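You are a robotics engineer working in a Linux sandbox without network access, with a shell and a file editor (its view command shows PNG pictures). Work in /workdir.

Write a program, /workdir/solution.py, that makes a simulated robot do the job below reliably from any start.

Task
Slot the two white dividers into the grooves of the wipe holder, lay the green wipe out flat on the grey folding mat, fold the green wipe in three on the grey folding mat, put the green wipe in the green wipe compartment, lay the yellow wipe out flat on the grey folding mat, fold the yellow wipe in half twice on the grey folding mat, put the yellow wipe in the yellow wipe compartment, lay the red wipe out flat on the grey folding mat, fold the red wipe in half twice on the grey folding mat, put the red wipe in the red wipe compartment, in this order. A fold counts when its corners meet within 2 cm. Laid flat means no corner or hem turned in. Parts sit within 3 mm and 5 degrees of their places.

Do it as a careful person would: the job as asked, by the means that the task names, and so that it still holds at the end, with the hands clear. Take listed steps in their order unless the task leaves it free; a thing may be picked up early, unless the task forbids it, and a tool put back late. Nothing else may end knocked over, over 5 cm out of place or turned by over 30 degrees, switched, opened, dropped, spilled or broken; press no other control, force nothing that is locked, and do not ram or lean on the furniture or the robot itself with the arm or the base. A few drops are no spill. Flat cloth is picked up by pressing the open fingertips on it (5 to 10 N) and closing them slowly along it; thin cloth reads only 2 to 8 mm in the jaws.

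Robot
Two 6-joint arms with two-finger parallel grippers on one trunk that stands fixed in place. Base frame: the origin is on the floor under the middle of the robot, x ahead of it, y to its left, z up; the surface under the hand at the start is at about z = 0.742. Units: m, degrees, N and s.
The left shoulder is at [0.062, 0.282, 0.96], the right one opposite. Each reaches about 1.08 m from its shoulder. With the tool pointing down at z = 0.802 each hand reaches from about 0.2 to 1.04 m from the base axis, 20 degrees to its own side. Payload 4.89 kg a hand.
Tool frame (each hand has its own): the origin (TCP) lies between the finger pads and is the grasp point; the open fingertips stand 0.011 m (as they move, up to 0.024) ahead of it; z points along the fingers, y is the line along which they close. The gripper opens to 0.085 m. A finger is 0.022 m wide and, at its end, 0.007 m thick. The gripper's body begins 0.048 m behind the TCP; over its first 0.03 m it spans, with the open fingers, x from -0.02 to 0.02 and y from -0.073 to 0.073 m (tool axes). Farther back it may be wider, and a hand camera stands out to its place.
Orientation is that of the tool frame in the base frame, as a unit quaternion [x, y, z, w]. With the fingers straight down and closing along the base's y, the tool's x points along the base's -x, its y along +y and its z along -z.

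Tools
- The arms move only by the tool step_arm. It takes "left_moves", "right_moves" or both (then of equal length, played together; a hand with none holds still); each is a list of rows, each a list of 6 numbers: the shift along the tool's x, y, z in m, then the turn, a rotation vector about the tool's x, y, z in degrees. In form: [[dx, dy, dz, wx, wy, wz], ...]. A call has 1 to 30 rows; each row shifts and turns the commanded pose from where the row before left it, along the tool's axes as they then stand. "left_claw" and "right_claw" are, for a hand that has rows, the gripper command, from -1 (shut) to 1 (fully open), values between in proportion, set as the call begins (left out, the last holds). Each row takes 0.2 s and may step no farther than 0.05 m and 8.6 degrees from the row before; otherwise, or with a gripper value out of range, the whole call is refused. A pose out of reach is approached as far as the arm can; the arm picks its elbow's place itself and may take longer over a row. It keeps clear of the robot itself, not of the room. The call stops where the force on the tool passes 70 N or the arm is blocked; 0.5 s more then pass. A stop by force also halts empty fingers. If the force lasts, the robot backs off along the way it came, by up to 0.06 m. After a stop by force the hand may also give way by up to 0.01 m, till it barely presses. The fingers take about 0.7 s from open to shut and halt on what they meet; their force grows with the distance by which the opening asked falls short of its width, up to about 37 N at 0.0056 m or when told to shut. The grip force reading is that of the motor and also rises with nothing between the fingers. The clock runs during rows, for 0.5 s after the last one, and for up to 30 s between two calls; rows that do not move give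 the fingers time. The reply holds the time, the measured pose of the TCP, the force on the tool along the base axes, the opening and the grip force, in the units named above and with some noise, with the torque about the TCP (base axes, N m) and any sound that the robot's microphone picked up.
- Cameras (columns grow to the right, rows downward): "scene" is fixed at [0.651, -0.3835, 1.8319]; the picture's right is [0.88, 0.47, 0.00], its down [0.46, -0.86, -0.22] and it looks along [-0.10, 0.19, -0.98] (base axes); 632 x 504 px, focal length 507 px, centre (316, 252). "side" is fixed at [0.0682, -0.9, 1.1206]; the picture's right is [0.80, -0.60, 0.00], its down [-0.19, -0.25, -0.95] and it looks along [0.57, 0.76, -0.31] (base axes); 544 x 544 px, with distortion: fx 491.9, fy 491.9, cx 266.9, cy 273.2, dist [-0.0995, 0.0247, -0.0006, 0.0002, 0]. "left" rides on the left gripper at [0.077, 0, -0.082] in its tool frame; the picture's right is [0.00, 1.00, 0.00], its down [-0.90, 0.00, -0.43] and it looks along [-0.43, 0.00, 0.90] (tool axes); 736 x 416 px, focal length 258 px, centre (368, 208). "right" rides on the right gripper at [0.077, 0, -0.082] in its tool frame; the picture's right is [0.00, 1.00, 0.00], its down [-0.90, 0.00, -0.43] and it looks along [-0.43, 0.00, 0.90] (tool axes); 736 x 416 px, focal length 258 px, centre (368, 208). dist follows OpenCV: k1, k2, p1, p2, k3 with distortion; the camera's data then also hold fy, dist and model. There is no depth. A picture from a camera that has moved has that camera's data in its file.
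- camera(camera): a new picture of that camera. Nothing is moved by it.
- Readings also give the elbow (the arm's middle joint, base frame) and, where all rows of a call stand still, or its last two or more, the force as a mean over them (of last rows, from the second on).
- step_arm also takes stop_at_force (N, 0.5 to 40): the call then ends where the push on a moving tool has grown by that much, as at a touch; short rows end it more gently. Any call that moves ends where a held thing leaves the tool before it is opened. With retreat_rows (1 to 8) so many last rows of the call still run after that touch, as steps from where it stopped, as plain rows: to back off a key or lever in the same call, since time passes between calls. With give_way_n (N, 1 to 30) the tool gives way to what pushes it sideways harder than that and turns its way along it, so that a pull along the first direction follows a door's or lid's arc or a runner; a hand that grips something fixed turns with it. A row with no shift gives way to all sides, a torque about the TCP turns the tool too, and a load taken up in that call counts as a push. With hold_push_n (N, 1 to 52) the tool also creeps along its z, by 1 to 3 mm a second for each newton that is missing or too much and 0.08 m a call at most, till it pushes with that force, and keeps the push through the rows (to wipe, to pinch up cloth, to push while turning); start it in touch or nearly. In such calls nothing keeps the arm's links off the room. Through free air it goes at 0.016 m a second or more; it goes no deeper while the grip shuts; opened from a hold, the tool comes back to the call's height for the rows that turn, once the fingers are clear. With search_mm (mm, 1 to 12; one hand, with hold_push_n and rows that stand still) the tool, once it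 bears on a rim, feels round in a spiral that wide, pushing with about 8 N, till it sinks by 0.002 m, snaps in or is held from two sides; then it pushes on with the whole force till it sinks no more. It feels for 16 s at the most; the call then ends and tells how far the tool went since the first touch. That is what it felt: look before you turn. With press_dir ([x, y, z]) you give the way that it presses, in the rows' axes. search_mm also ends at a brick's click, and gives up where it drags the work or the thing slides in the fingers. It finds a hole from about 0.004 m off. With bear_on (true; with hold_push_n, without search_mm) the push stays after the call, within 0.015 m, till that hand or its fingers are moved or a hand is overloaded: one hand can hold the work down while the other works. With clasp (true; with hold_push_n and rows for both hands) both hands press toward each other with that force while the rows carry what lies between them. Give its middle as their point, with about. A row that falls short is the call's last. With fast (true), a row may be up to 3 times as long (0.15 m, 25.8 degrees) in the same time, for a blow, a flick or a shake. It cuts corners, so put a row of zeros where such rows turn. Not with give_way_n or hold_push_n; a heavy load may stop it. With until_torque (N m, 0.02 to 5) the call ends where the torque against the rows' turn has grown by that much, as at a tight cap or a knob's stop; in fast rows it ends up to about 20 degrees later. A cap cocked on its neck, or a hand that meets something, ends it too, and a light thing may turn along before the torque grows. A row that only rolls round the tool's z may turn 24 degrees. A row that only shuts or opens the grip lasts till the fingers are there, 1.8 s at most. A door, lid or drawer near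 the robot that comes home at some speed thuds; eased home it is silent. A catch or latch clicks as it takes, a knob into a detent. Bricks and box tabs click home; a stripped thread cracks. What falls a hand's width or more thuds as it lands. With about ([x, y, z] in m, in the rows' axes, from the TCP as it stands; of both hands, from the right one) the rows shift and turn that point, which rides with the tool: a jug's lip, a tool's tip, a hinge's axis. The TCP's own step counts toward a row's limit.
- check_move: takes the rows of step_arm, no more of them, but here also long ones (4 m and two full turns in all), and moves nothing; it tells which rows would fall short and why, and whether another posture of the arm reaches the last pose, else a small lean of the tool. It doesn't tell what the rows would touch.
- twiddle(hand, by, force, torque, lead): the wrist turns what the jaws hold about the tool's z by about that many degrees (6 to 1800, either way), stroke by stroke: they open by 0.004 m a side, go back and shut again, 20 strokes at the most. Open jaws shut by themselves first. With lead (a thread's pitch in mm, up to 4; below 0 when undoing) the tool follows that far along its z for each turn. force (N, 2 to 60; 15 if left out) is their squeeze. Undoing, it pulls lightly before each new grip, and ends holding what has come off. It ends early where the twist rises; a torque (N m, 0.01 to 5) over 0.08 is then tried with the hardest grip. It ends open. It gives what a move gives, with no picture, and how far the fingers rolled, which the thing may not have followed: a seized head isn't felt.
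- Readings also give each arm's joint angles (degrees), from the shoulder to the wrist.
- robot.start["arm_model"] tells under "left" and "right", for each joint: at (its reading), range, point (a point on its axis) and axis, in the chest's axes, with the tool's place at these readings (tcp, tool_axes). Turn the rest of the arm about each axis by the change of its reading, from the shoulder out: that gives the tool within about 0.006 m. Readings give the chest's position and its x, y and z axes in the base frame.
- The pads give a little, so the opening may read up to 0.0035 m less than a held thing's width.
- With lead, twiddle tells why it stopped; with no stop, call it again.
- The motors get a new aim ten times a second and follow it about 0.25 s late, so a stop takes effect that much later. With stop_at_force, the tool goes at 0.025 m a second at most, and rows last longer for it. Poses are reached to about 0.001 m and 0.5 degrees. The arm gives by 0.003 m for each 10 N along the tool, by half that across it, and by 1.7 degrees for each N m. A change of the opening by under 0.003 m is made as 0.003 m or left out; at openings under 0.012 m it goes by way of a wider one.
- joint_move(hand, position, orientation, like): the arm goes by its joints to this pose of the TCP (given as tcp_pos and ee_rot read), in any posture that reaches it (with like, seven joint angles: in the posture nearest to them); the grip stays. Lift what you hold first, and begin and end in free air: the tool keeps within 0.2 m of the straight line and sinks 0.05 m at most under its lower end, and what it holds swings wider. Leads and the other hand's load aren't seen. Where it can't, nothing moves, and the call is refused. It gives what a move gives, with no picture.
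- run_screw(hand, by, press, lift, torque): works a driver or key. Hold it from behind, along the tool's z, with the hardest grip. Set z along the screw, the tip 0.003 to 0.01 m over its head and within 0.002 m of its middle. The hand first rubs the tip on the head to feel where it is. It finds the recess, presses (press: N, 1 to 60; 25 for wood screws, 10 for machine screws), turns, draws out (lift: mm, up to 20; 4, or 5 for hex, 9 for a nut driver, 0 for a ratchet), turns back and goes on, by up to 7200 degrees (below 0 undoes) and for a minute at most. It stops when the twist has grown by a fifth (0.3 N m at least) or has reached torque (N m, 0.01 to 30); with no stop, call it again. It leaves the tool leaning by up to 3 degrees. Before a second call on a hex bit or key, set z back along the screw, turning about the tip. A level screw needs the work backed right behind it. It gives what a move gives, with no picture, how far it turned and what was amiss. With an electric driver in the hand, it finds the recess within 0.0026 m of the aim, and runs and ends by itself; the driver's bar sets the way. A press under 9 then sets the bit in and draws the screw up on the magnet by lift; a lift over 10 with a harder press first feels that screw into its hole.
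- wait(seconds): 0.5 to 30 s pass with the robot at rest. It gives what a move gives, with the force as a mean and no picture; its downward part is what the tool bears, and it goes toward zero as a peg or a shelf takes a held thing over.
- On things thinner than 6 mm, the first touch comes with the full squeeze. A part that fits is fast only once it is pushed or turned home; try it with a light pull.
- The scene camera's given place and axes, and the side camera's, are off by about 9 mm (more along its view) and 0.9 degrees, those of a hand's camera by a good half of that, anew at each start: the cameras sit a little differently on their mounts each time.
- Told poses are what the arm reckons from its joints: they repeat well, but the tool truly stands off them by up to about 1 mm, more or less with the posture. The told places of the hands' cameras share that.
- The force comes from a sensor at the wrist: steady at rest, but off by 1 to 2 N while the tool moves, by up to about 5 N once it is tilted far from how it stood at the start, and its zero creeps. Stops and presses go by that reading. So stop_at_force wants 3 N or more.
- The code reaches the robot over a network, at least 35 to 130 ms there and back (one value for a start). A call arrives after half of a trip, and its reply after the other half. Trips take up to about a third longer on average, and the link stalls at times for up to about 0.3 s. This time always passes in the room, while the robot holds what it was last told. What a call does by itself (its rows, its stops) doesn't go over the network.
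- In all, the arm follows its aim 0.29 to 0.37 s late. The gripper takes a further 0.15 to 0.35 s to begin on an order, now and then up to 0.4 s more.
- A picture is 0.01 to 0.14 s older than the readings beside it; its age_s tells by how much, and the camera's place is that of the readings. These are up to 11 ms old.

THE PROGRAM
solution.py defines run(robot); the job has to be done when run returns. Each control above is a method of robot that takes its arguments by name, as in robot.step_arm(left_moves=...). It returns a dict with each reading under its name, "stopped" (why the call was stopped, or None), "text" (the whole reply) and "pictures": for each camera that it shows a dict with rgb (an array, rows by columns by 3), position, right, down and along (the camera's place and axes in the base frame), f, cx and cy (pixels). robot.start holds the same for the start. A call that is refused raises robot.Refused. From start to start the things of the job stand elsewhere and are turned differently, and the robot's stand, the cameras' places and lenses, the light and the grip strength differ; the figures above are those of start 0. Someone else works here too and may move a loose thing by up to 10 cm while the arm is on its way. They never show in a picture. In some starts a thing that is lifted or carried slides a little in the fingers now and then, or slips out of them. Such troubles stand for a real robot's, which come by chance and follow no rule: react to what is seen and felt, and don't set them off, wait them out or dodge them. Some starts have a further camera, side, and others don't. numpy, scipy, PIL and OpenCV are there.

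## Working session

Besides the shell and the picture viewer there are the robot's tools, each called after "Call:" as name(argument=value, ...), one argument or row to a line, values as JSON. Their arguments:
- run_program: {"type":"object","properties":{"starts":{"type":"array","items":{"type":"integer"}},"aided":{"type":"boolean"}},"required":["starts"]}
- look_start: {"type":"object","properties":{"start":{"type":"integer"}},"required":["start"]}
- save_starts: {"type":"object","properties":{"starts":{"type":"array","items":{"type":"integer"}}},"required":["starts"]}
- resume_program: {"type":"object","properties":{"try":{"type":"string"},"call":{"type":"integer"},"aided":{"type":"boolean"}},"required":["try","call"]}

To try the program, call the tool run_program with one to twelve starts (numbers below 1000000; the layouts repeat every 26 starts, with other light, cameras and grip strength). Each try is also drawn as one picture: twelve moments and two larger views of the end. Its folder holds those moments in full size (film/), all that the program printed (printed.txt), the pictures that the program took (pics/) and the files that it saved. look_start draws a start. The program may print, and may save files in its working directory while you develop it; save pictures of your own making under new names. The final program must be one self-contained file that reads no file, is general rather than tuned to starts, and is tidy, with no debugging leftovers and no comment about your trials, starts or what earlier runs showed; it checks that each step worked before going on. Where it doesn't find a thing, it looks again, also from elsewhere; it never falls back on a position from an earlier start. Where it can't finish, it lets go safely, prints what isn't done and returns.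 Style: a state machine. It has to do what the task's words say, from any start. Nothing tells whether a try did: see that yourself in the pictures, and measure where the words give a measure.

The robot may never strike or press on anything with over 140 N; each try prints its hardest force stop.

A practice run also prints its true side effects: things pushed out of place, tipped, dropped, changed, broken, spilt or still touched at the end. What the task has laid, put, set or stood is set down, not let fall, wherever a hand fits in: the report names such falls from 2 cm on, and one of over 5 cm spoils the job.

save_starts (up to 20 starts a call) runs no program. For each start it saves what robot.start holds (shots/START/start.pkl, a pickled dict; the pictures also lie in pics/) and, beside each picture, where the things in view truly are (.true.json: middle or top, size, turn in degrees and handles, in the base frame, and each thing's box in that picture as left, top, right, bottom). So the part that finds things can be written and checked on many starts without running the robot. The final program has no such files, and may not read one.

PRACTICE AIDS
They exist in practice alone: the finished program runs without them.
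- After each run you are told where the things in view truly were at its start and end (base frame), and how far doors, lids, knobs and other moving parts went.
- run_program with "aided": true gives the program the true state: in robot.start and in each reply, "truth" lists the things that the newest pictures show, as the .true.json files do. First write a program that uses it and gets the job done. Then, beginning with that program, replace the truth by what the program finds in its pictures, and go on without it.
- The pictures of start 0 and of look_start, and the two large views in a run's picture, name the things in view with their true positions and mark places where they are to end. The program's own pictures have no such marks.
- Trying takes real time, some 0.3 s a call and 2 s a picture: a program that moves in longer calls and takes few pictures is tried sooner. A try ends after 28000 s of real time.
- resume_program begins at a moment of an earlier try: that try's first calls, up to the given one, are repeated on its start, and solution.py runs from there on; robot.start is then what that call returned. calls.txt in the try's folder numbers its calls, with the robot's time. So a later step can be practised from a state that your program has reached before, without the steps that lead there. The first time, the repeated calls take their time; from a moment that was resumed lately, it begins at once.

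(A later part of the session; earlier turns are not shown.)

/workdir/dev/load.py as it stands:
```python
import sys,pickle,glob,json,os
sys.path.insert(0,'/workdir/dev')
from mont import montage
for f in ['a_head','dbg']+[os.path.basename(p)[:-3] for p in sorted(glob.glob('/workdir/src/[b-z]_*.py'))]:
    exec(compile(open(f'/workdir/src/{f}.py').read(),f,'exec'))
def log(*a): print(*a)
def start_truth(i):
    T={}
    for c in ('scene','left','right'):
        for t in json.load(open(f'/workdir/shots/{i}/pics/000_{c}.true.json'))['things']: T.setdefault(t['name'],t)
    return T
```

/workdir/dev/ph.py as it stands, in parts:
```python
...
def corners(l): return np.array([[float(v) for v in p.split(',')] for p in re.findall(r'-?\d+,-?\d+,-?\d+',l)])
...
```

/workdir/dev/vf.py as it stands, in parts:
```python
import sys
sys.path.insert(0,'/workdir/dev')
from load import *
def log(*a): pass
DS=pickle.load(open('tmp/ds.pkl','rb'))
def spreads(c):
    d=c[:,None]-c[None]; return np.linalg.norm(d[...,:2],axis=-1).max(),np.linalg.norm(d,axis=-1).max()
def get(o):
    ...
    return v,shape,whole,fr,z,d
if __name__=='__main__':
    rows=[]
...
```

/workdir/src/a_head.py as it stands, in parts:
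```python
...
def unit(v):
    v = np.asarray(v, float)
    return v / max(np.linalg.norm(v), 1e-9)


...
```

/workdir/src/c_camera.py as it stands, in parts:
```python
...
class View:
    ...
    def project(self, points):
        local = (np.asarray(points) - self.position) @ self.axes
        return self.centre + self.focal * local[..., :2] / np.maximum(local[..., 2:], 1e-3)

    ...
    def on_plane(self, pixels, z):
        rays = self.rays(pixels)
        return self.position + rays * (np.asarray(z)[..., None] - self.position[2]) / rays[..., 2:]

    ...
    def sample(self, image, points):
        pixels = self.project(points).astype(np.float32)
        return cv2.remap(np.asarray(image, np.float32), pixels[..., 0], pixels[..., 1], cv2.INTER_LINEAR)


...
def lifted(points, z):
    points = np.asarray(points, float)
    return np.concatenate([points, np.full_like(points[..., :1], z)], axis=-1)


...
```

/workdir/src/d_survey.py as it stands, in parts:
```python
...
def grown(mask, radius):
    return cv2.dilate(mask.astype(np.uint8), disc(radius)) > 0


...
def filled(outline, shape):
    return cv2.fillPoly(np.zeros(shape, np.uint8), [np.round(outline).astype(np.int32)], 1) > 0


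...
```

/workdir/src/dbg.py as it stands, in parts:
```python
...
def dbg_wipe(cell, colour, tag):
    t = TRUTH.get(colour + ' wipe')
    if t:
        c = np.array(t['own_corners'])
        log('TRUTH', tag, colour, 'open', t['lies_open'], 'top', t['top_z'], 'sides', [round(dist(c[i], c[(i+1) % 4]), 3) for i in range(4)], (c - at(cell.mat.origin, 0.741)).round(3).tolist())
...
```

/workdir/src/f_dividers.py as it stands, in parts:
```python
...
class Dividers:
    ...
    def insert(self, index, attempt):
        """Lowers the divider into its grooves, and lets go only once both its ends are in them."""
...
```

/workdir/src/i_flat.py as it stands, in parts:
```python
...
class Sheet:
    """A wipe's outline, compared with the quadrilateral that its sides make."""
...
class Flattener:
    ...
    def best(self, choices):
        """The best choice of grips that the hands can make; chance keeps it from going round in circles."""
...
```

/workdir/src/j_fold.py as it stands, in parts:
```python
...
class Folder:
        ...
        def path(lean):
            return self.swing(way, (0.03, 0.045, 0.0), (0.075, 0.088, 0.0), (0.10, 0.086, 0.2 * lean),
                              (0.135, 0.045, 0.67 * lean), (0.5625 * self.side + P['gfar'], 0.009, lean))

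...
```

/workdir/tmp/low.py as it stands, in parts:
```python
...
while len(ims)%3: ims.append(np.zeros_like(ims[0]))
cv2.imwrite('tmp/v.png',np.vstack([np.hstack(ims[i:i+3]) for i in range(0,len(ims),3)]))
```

```bash
cd /workdir; cat > dev/vg.py <<'E'
import sys
sys.path.insert(0,'/workdir/dev')
from vf import *
def patch(o,cell=0.0005):
    v,shape,whole,fr,z,d=get(o)
    s=Sheet(shape); c=np.array(d['truth'][o['colour']+' wipe']['own_corners'])
    k=np.argmin([np.median(np.linalg.norm(c[:,:2]-q,axis=1)) for q in s.corners])
    q=s.corners[k]; a=unit(s.corners[(k+1)%4]-q); b=unit(s.corners[k-1]-q)
    st=np.arange(-0.012,0.075,cell); grid=q+st[None,:,None]*a+st[:,None,None]*b
    rgb=v.sample(v.rgb,lifted(grid,z))
    marks=[np.linalg.solve(np.c_[a,b],v.on_plane(v.project(p),z)[:2]-q) for p in c]
    return rgb,(np.array(marks)+0.012)/cell
if __name__=='__main__':
    lo,hi=float(sys.argv[3]),float(sys.argv[4]); ims=[]
    L=[o for o in DS if o['tag']==sys.argv[1] and o['colour']!='green' and o['run']>=int(sys.argv[2]) and o['run'] not in (99,101,102,103,104,105,108,121,122) and lo<=spreads(o['c'])[0]<hi]
    for o in sorted(L,key=lambda o:spreads(o['c'])[0])[:35]:
        rgb,marks=patch(o); g=np.log(rgb.sum(-1)+10)
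        hp=cv2.GaussianBlur(g,(0,0),1.2)-cv2.GaussianBlur(g,(0,0),8)
        im=np.dstack([np.clip(128+1200*hp,0,255).astype(np.uint8)]*3).copy()
        for u in marks: cv2.circle(im,(int(u[0]),int(u[1])),2,(255,0,255),-1)
        cv2.putText(im,'%d:%d %.0f'%(o['run'],o['start'],spreads(o['c'])[0]),(60,165),0,0.45,(0,0,255),1); ims.append(im)
    cols=7
    while len(ims)%cols: ims.append(np.zeros_like(ims[0]))
    cv2.imwrite('tmp/v.png',np.vstack([np.hstack(ims[i:i+cols]) for i in range(0,len(ims),cols)]))
E
python3 dev/vg.py look2 95 16 200
```

```text
(no output)
```

View /workdir/tmp/v.png

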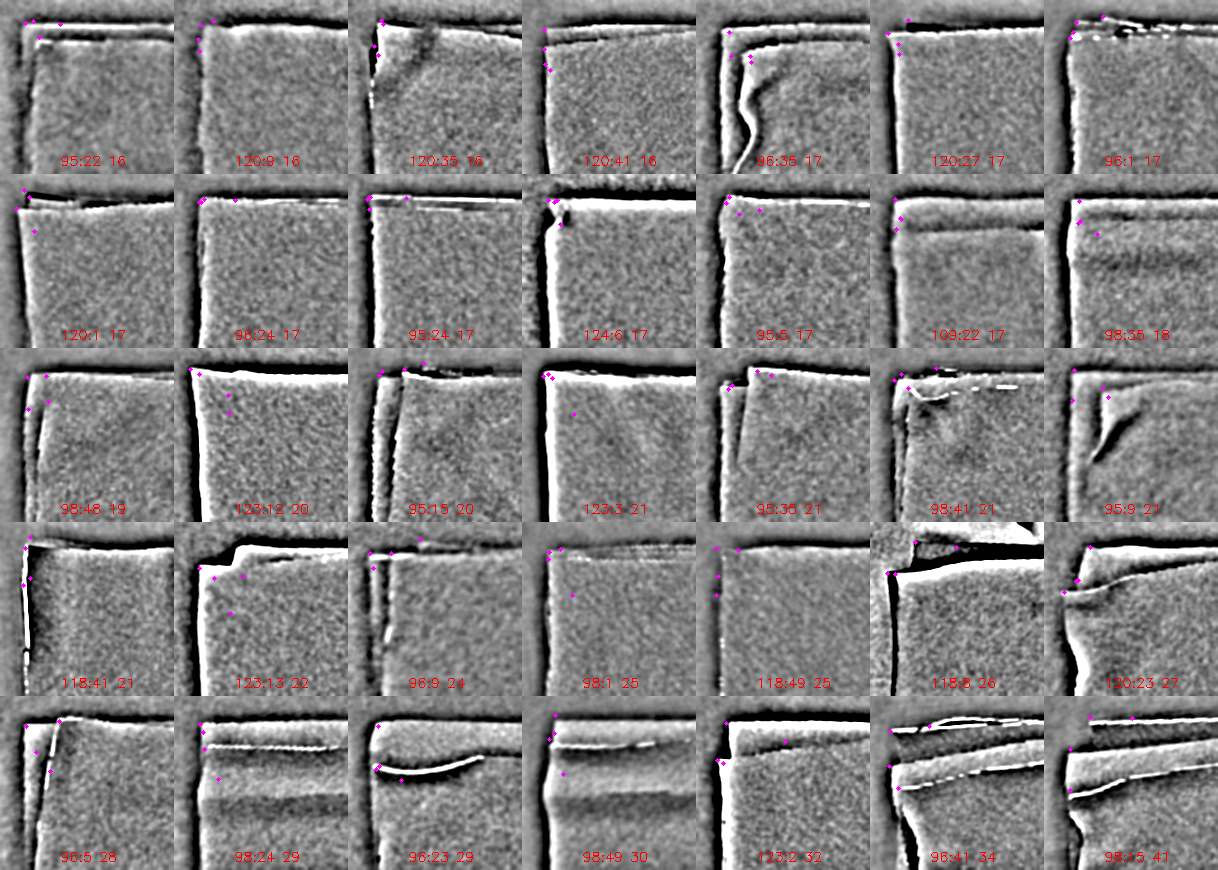

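```bash
cd /workdir; cat > dev/vh.py <<'E'
import sys
sys.path.insert(0,'/workdir/dev')
from vf import *
def setback(view, sheet, k, z, thr=0.016, dbg=False):
    corner, cell = sheet.corners[k], 0.0005
    along, across = (unit(sheet.corners[(k + way) % 4] - corner) for way in (1, -1))
    steps = np.arange(0.0, 0.06, cell)
    grid = corner + steps[:, None] * along + steps[:, None, None] * across
    shade = np.log(view.sample(view.rgb, lifted(grid, z)).sum(axis=-1) + 10)
    pixels = np.linalg.solve(np.c_[along, across], (sheet.shape.points - corner).T).T / cell
    inside = ~grown(~filled(pixels + 10, (len(steps) + 20,) * 2), 7)[10:-10, 10:-10]
    def blurred(sigma):
        return cv2.GaussianBlur(shade * inside, (0, 0), sigma) / np.maximum(cv2.GaussianBlur(inside.astype(np.float32), (0, 0), sigma), 1e-3)
    lines = (blurred(1.2) - blurred(5.0)) * inside
    out = []; best=[]
    run, start = np.meshgrid(np.arange(8, 72), np.arange(90))
    for image, mask in ((lines, inside), (lines.T, inside.T)):
        strength = np.zeros(90)
        for slope in np.r_[-1.2:-0.35:0.1, -0.3:0.31:0.05]:
            where = [start + slope * (run - 8), run]
            count = ndimage.map_coordinates(mask.astype(float), where, order=1).sum(axis=1)
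            total = ndimage.map_coordinates(image, where, order=1).sum(axis=1)
            strength = np.maximum(strength, np.abs(total) / np.sqrt(64 * np.maximum(count, 32)))
        peak = strength.max()
        strong = np.flatnonzero((strength > max(thr, 0.5 * peak)) & (strength == ndimage.maximum_filter1d(strength, 9)))
        out.append(strong.max() * cell if len(strong) else 0.0); best.append(peak)
    return out,best
if __name__=='__main__':
    L=[o for o in DS if o['tag']==sys.argv[1] and o['colour']!='green' and o['run']>=int(sys.argv[2]) and o['run'] not in (99,101,102,103,104,105,108,121,122) and spreads(o['c'])[0]<60]
    for o in sorted(L,key=lambda o:spreads(o['c'])[0]):
        v,shape,whole,fr,z,d=get(o); s=Sheet(shape); c=np.array(d['truth'][o['colour']+' wipe']['own_corners'])
        k=np.argmin([np.median(np.linalg.norm(c[:,:2]-q,axis=1)) for q in s.corners])
        t,b=setback(v,s,k,z)
        print('%2.0f/%2.0f %d:%d'%(*spreads(o['c']),o['run'],o['start']),'%.0f,%.0f =%.0f m%.0f'%(1000*t[0],1000*t[1],1000*np.hypot(*t),1000*s.missing[k]),'(%.0f,%.0f)'%(1000*b[0],1000*b[1]),end=' | ')
E
grep -n "def grown\|def filled\|def opened" -A4 src/d_survey.py; python3 dev/vh.py look2 95; echo; echo; python3 dev/vh.py STOWED 118
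```

```text
33:def opened(mask, radius):
34-    return cv2.morphologyEx(mask.astype(np.uint8), cv2.MORPH_OPEN, disc(radius)) > 0
35-
36-
37-def closed(mask, radius):
--
41:def grown(mask, radius):
42-    return cv2.dilate(mask.astype(np.uint8), disc(radius)) > 0
43-
44-
45-def outlines(mask):
--
50:def filled(outline, shape):
51-    return cv2.fillPoly(np.zeros(shape, np.uint8), [np.round(outline).astype(np.int32)], 1) > 0
52-
53-
54-def whole_table(view, z=MAT_Z, cell=0.002):
 3/14 120:40 0,0 =0 m1 (9,13) |  4/12 123:4 1,0 =1 m0 (93,13) |  5/16 112:22 0,0 =0 m-0 (10,7) |  5/16 113:22 0,0 =0 m-1 (9,7) |  5/16 114:22 0,0 =0 m-1 (9,7) |  5/16 115:22 0,0 =0 m-1 (9,7) |  5/16 116:22 0,0 =0 m-1 (9,7) |  5/16 117:22 0,0 =0 m-1 (9,7) |  5/14 124:7 0,0 =0 m-1 (8,11) |  6/13 124:12 0,0 =0 m1 (11,12) |  6/20 118:35 5,24 =25 m5 (327,28) |  7/11 119:22 2,0 =2 m1 (22,11) |  7/22 120:14 5,0 =5 m1 (31,12) |  8/15 123:10 4,0 =4 m3 (52,13) |  8/ 8 123:16 2,0 =2 m3 (24,13) |  8/23 123:6 0,0 =0 m2 (15,13) |  9/11 120:49 0,0 =0 m-1 (7,7) |  9/14 123:7 4,0 =4 m4 (32,9) |  9/19 123:11 6,8 =10 m4 (43,19) |  9/17 124:23 5,19 =20 m3 (93,25) |  9/18 118:27 0,5 =5 m0 (12,18) |  9/18 124:13 0,0 =0 m0 (11,10) | 10/17 124:4 0,2 =2 m2 (13,37) | 10/12 124:5 5,0 =5 m5 (75,15) | 10/14 124:11 10,34 =35 m5 (78,20) | 11/12 124:10 2,2 =3 m3 (37,41) | 11/17 120:15 2,3 =4 m0 (133,19) | 12/14 120:24 0,7 =7 m2 (13,18) | 12/22 124:20 6,0 =6 m4 (112,12) | 12/17 124:49 12,0 =12 m3 (74,15) | 14/16 96:27 8,18 =20 m1 (21,57) | 14/15 98:23 0,6 =6 m4 (11,48) | 14/21 123:20 3,0 =3 m1 (17,11) | 14/19 96:22 5,4 =6 m2 (63,58) | 14/16 98:27 0,12 =12 m3 (9,44) | 15/16 110:22 6,0 =6 m-0 (75,11) | 15/24 96:49 18,14 =22 m4 (63,84) | 16/21 118:40 0,0 =0 m-2 (8,10) | 16/17 95:22 8,18 =20 m1 (63,31) | 16/17 120:9 0,0 =0 m4 (10,12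) | 16/19 120:35 37,34 =50 m2 (21,23) | 16/20 120:41 10,0 =10 m4 (62,13) | 17/18 96:35 12,26 =29 m4 (73,66) | 17/21 120:27 3,0 =3 m5 (125,14) | 17/19 96:1 5,0 =5 m4 (39,13) | 17/19 120:1 5,0 =5 m1 (68,12) | 17/17 96:24 0,3 =3 m2 (9,25) | 17/18 95:24 4,0 =4 m-0 (46,11) | 17/22 124:6 0,12 =12 m4 (13,27) | 17/17 95:5 0,0 =0 m3 (11,12) | 17/18 109:22 15,0 =15 m3 (34,10) | 18/18 98:35 36,0 =36 m3 (31,15) | 19/19 98:48 0,20 =20 m4 (11,56) | 20/28 123:12 0,0 =0 m-1 (12,10) | 20/21 95:15 11,15 =19 m6 (28,69) | 21/22 123:3 2,0 =2 m0 (17,13) | 21/21 95:35 12,13 =18 m6 (17,61) | 21/21 98:41 28,6 =28 m5 (42,39) | 21/21 95:9 44,32 =54 m3 (32,63) | 21/26 118:41 2,26 =26 m2 (22,23) | 22/25 123:13 0,0 =0 m10 (14,12) | 24/26 96:9 6,7 =9 m6 (40,58) | 25/25 98:1 4,0 =4 m4 (34,9) | 25/25 118:49 0,0 =0 m4 (8,10) | 26/38 118:8 12,22 =25 m12 (266,33) | 27/34 120:23 26,40 =47 m9 (52,24) | 28/34 96:5 28,16 =32 m3 (20,116) | 29/29 98:24 13,0 =13 m4 (81,15) | 29/29 96:23 26,0 =26 m3 (156,15) | 30/30 98:49 16,0 =16 m5 (79,11) | 32/32 123:2 18,0 =18 m6 (58,15) | 34/34 96:41 35,0 =35 m6 (99,16) | 41/43 98:15 38,19 =42 m12 (120,21) | 49/51 98:5 34,0 =34 m14 (43,12) | 51/51 95:48 25,24 =35 m15 (57,66) | 

 3/20 123:6 0,0 =0 m3 (13,11) |  5/16 123:11 7,6 =9 m2 (22,31) |  6/15 118:27 4,2 =5 m2 (27,22) |  6/12 123:7 2,0 =2 m2 (50,8) |  8/12 123:4 0,0 =0 m2 (13,16) |  9/13 123:10 5,0 =5 m5 (98,10) | 10/16 120:40 9,0 =9 m3 (119,15) | 12/13 123:16 7,0 =7 m3 (32,13) | 14/16 120:35 14,12 =19 m5 (114,74) | 14/15 120:49 0,0 =0 m2 (8,16) | 15/16 119:22 8,10 =13 m7 (150,62) | 16/23 120:27 17,18 =25 m11 (203,88) | 16/19 123:20 2,0 =2 m3 (49,11) | 17/24 120:14 13,9 =16 m7 (95,64) | 17/19 118:49 9,15 =17 m7 (113,21) | 18/18 120:9 24,5 =24 m9 (21,153) | 18/27 118:41 12,16 =20 m4 (103,26) | 20/21 120:41 4,10 =11 m3 (470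,36) | 20/21 120:24 21,27 =34 m6 (174,22) | 22/25 118:35 16,14 =21 m9 (136,19) | 22/27 123:12 0,0 =0 m2 (12,13) | 22/23 123:3 0,10 =10 m9 (14,143) | 23/26 120:15 24,18 =30 m4 (165,39) | 25/27 120:1 13,18 =23 m18 (113,93) | 31/33 118:40 30,36 =46 m16 (77,26) | 34/39 120:23 38,44 =59 m2 (156,28) | 37/38 123:2 23,0 =23 m20 (18,11) | 41/41 123:13 16,30 =35 m17 (74,21) | 45/45 118:8 24,36 =43 m6 (99,49) | 
```

```bash
cd /workdir; grep -h "TRUE\|HANG\|OUT\|SIZE\|SHEET\|OVER\|lean\|PINCH\|STAGE" runs/124_start3/log.txt | tail -16 | cut -c1-200; for k in 4 5 6 7 10 11 12 13 20 23 49; do echo -n "$k "; grep -h "SIZE 1" runs/124_start$k/log.txt | head -1 | cut -c9-; done; for k in 2 3 12 13; do echo -n "123:$k "; grep -h "SIZE 1" runs/123_start$k/log.txt | head -1 | cut -c9-; done;  N=1 python3 dev/pick.py 124 'look1 [yr]' 0.16 4 0.9 3 4 6 49
```

```text
[  242] TRUE look0 y 0.61 125,-110,10 -78,71,4 106,270,0 19,121,3 
[  242] SHEET [280. 199. 292. 295.] miss [  6.   5. 124.  21.] dent [  1. 105. 106.   2.] 61 False
[  272] PINCH [('l', 1, 0, 0.0025), ('r', 1, 0, 0.0031)]
[  317] TRUE look0 y 0.97 -132,-133,1 137,-127,14 139,148,12 -130,142,5 
[  317] SHEET [273. 276. 280. 281.] miss [ 5.  2. -2.  2.] dent [1. 1. 2. 2.] 11 True
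[  328] STAGE l o46 F9 T0.03 r o46 F2 T-0.06
[  333] STAGE l o34 F10 T0.22 r o34 F5 T-0.09
[  337] STAGE l o23 F6 T-0.07 r o25 F6 T-0.03
[  342] STAGE l o12 F6 T-0.10 r o13 F7 T-0.05
[  364] PINCH [('l', 'R', 0, 0.0031), ('r', 'R', 0, 0.0064)]
[  364] lean 20
[  387] HANG hung -16,-10,-124 252,-12,-126 262,14,-113 -3,2,-124
[  431] TRUE look1 y 0.51 -212,-5,-2 59,1,15 77,24,1 -194,-3,-1 max2d 29 3d 32
[  431] OUT [[-210, -6], [80, 1], [68, 142], [-217, 137]]
[  431] SIZE 1 [[13.0, 7.0], [5.0, 3.0]] miss [18.  2. 14.  0.] dent [1. 1. 2. 3.]
[  431] OVER 8 20 279 278
4 SIZE 1 [[-3.0, 6.0], [5.0, 5.0]] miss [18.  5.  4.  2.] dent [1. 1. 1. 1.]
5 SIZE 1 [[0.0, 2.0], [0.0, -4.0]] miss [16.  2.  3. -3.] dent [1. 1. 0. 2.]
6 SIZE 1 [[-8.0, 4.0], [5.0, 0.0]] miss [15.  5.  5. -2.] dent [1. 2. 1. 3.]
7 SIZE 1 [[-9.0, 4.0], [4.0, 2.0]] miss [ 3.  4. -0. 18.] dent [1. 0. 2. 1.]
10 SIZE 1 [[-1.0, 6.0], [5.0, 6.0]] miss [13.  4.  7. -3.] dent [2. 2. 1. 2.]
11 SIZE 1 [[-2.0, 4.0], [-1.0, 7.0]] miss [13.  3.  5.  2.] dent [1. 2. 1. 2.]
12 SIZE 1 [[-4.0, 5.0], [1.0, -1.0]] miss [14.  2.  4.  2.] dent [1. 1. 1. 2.]
13 SIZE 1 [[-0.0, 3.0], [1.0, 4.0]] miss [18.  1.  3.  1.] dent [1. 1. 1. 0.]
20 SIZE 1 [[1.0, -1.0], [4.0, -2.0]] miss [ 4.  3.  1. 17.] dent [1. 0. 1. 1.]
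23 SIZE 1 [[6.0, 4.0], [1.0, 2.0]] miss [15.  3.  7. -2.] dent [2. 1. 1. 2.]
49 SIZE 1 [[5.0, 4.0], [1.0, 3.0]] miss [15.  1.  6. -3.] dent [1. 2. 0. 2.]
123:2 SIZE 1 [[6.0, 1.0], [2.0, 10.0]] miss [ 4. 10.  2. 17.] dent [0. 5. 2. 1.]
123:3 SIZE 1 [[3.0, 1.0], [2.0, 3.0]] miss [16.  2.  7.  1.] dent [1. 1. 1. 2.]
123:12 SIZE 1 [[-1.0, 2.0], [2.0, -2.0]] miss [16.  4.  5.  1.] dent [1. 1. 1. 2.]
123:13 SIZE 1 [[-8.0, 4.0], [2.0, 2.0]] miss [16.  5.  6.  2.] dent [1. 1. 1. 3.]
```

View /workdir/tmp/v.png

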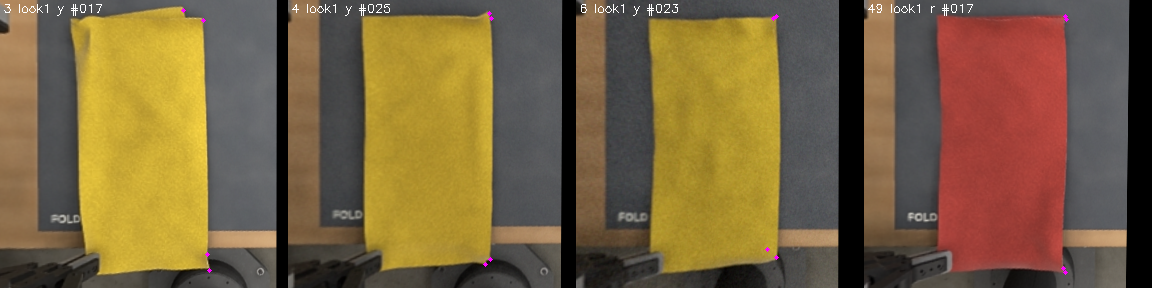

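```bash
cd /workdir; for d in runs/0[6-9]*_start* runs/1*_start*; do if grep -q "TRUE look1 g" $d/log.txt 2>/dev/null; then echo $d; grep -h -A2 "TRUE \(look1\|STOWED\) g" $d/log.txt | grep "TRUE\|SIZE" | cut -c9-110; fi; done 2>/dev/null | tail -70
```

```text
SIZE -1 [[7.0, -3.0], [-9.0, -1.0]] miss [ 7.  3. 15. -4.] dent [2. 5. 4. 2.]
runs/066_start18
TRUE look1 g 0.36 136,142,3 140,-123,6 75,-124,5 43,129,6 
SIZE 1 [[8.0, 6.0], [5.0, 6.0]] miss [ 5.  7.  3. 10.] dent [3. 1. 2. 6.]
TRUE STOWED g 0.39 114,-234,4 102,-512,10 88,-506,16 66,-254,13 max2d 15 3d 16
SIZE -1 [[17.0, 12.0], [4.0, -11.0]] miss [4. 0. 4. 3.] dent [4. 1. 2. 2.]
runs/066_start20
TRUE look1 g 0.35 13,-113,1 118,-124,2 134,144,5 36,140,5 
SIZE 1 [[-8.0, 4.0], [4.0, 10.0]] miss [0. 7. 7. 2.] dent [2. 3. 1. 2.]
TRUE STOWED g 0.35 56,-515,4 93,-478,4 153,-238,5 59,-256,9 
SIZE -1 [[-3.0, 9.0], [1.0, -12.0]] miss [8. 5. 8. 3.] dent [2. 7. 1. 2.]
runs/066_start21
TRUE look1 g 0.34 59,146,5 136,146,12 128,-128,11 52,-123,5 
SIZE 1 [[5.0, 4.0], [-2.0, 12.0]] miss [2. 4. 6. 1.] dent [1. 2. 1. 1.]
TRUE STOWED g 0.3 71,-233,12 145,-244,15 149,-497,16 63,-495,4 
SIZE -1 [[-7.0, -24.0], [-3.0, -8.0]] miss [1. 5. 3. 3.] dent [2. 2. 2. 2.]
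runs/071_start113
TRUE look1 g 0.36 146,157,9 46,155,12 43,-107,6 131,-114,8 
SIZE 1 [[5.0, 6.0], [1.0, 9.0]] miss [4. 3. 7. 3.] dent [0. 1. 1. 2.]
TRUE STOWED g 0.27 113,-234,4 59,-241,7 60,-499,4 105,-479,4 
SIZE -1 [[-6.0, -34.0], [6.0, -2.0]] miss [2. 7. 5. 1.] dent [6. 3. 3. 2.]
runs/071_start116
TRUE look1 g 0.39 134,144,4 39,126,3 61,-134,4 147,-126,5 
SIZE 1 [[2.0, 29.0], [1.0, 8.0]] miss [17.  2.  4.  8.] dent [4. 1. 2. 4.]
TRUE look1 g 0.36 130,143,13 123,-128,14 25,-120,10 40,146,6 
SIZE 1 [[8.0, 7.0], [10.0, 6.0]] miss [5. 2. 5. 6.] dent [1. 2. 7. 2.]
TRUE STOWED g 0.27 132,-230,12 128,-499,11 49,-489,5 67,-227,8 
SIZE -1 [[-20.0, -26.0], [5.0, -0.0]] miss [ 6.  2.  6. -1.] dent [1. 2. 3. 2.]
runs/071_start118
TRUE look1 g 0.35 28,136,5 118,143,5 132,-127,11 28,-118,31 
SIZE 1 [[10.0, 2.0], [10.0, 3.0]] miss [7. 8. 3. 5.] dent [2. 4. 2. 0.]
TRUE STOWED g 0.3 84,-228,4 121,-242,4 161,-380,11 66,-473,10 max2d 40 3d 40
SIZE -1 [[56.0, 17.0], [-19.0, 24.0]] miss [24.  9. 80. 16.] dent [21. 64. 35.  9.]
runs/071_start121
TRUE look1 g 0.36 131,-124,10 140,148,11 58,143,20 14,-98,1 
SIZE 1 [[12.0, 0.0], [-1.0, 8.0]] miss [6. 3. 5. 3.] dent [3. 2. 2. 6.]
TRUE STOWED g 0.26 121,-506,10 127,-237,4 79,-245,22 51,-486,6 
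SIZE -1 [[-31.0, -14.0], [4.0, 5.0]] miss [9. 8. 5. 5.] dent [2. 5. 1. 6.]
runs/071_start123
TRUE look1 g 0.37 16,124,13 49,-136,5 144,-127,1 117,138,3 
SIZE 1 [[10.0, 4.0], [10.0, 6.0]] miss [4. 7. 7. 5.] dent [3. 7. 2. 1.]
TRUE STOWED g 0.28 66,-233,4 69,-498,5 65,-465,6 164,-252,5 max2d 33 3d 33
SIZE -1 [[-24.0, -9.0], [9.0, 1.0]] miss [ 4.  3.  0. 10.] dent [1. 2. 2. 3.]
runs/071_start125
TRUE look1 g 0.53 109,173,10 -121,36,13 -33,-181,14 -79,30,3 max2d 42 3d 44
SIZE 1 [[111.0, 162.0], [21.0, -25.0]] miss [ 4. 36.  4. 40.] dent [ 3. 18. 10.  3.]
TRUE look1 g 0.36 25,141,6 43,-123,5 137,-123,8 134,142,9 
SIZE 1 [[9.0, 4.0], [13.0, 5.0]] miss [7. 8. 3. 3.] dent [1. 5. 2. 1.]
TRUE STOWED g 0.27 60,-233,4 80,-501,11 106,-493,4 155,-249,10 max2d 27 3d 28
SIZE -1 [[-28.0, -16.0], [12.0, -0.0]] miss [4. 8. 6. 7.] dent [4. 1. 4. 3.]
runs/078_start10
TRUE look1 g 0.35 125,151,1 38,133,17 62,-130,9 142,-124,10 
SIZE 1 [[6.0, 1.0], [8.0, 1.0]] miss [9. 6. 0. 1.] dent [3. 1. 1. 2.]
TRUE STOWED g 0.36 147,-227,6 65,-237,18 76,-502,25 150,-504,14 
SIZE -1 [[3.0, 1.0], [-1.0, -5.0]] miss [5. 9. 2. 1.] dent [1. 2. 1. 1.]
runs/078_start19
TRUE look1 g 0.35 13,143,19 25,-125,5 101,-129,1 104,149,3 
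SIZE 1 [[4.0, -3.0], [4.0, 6.0]] miss [3. 4. 1. 4.] dent [3. 1. 2. 1.]
TRUE STOWED g 0.39 59,-232,17 80,-487,4 141,-407,44 79,-200,36 max2d 38 3d 42
SIZE -1 [[27.0, 42.0], [42.0, -27.0]] miss [26.  1. 56.  2.] dent [ 3. 44. 19.  8.]
runs/092_start10
TRUE look1 g 0.36 33,144,9 115,149,1 121,-128,7 36,-127,9 
SIZE 1 [[7.0, 3.0], [3.0, 6.0]] miss [1. 2. 2. 4.] dent [0. 1. 1. 1.]
TRUE STOWED g 0.37 77,-231,12 159,-227,5 151,-504,6 66,-500,14 
SIZE -1 [[3.0, 6.0], [-3.0, -0.0]] miss [2. 3. 1. 3.] dent [1. 1. 1. 1.]
runs/092_start19
TRUE look1 g 0.36 124,-126,6 128,152,6 45,151,5 43,-123,7 
SIZE 1 [[5.0, 7.0], [4.0, 7.0]] miss [2. 1. 2. 4.] dent [1. 1. 0. 1.]
TRUE STOWED g 0.36 154,-497,10 144,-226,10 62,-232,8 74,-501,21 
SIZE -1 [[6.0, 4.0], [-6.0, 3.0]] miss [2. 7. 8. 0.] dent [1. 4. 1. 0.]
```

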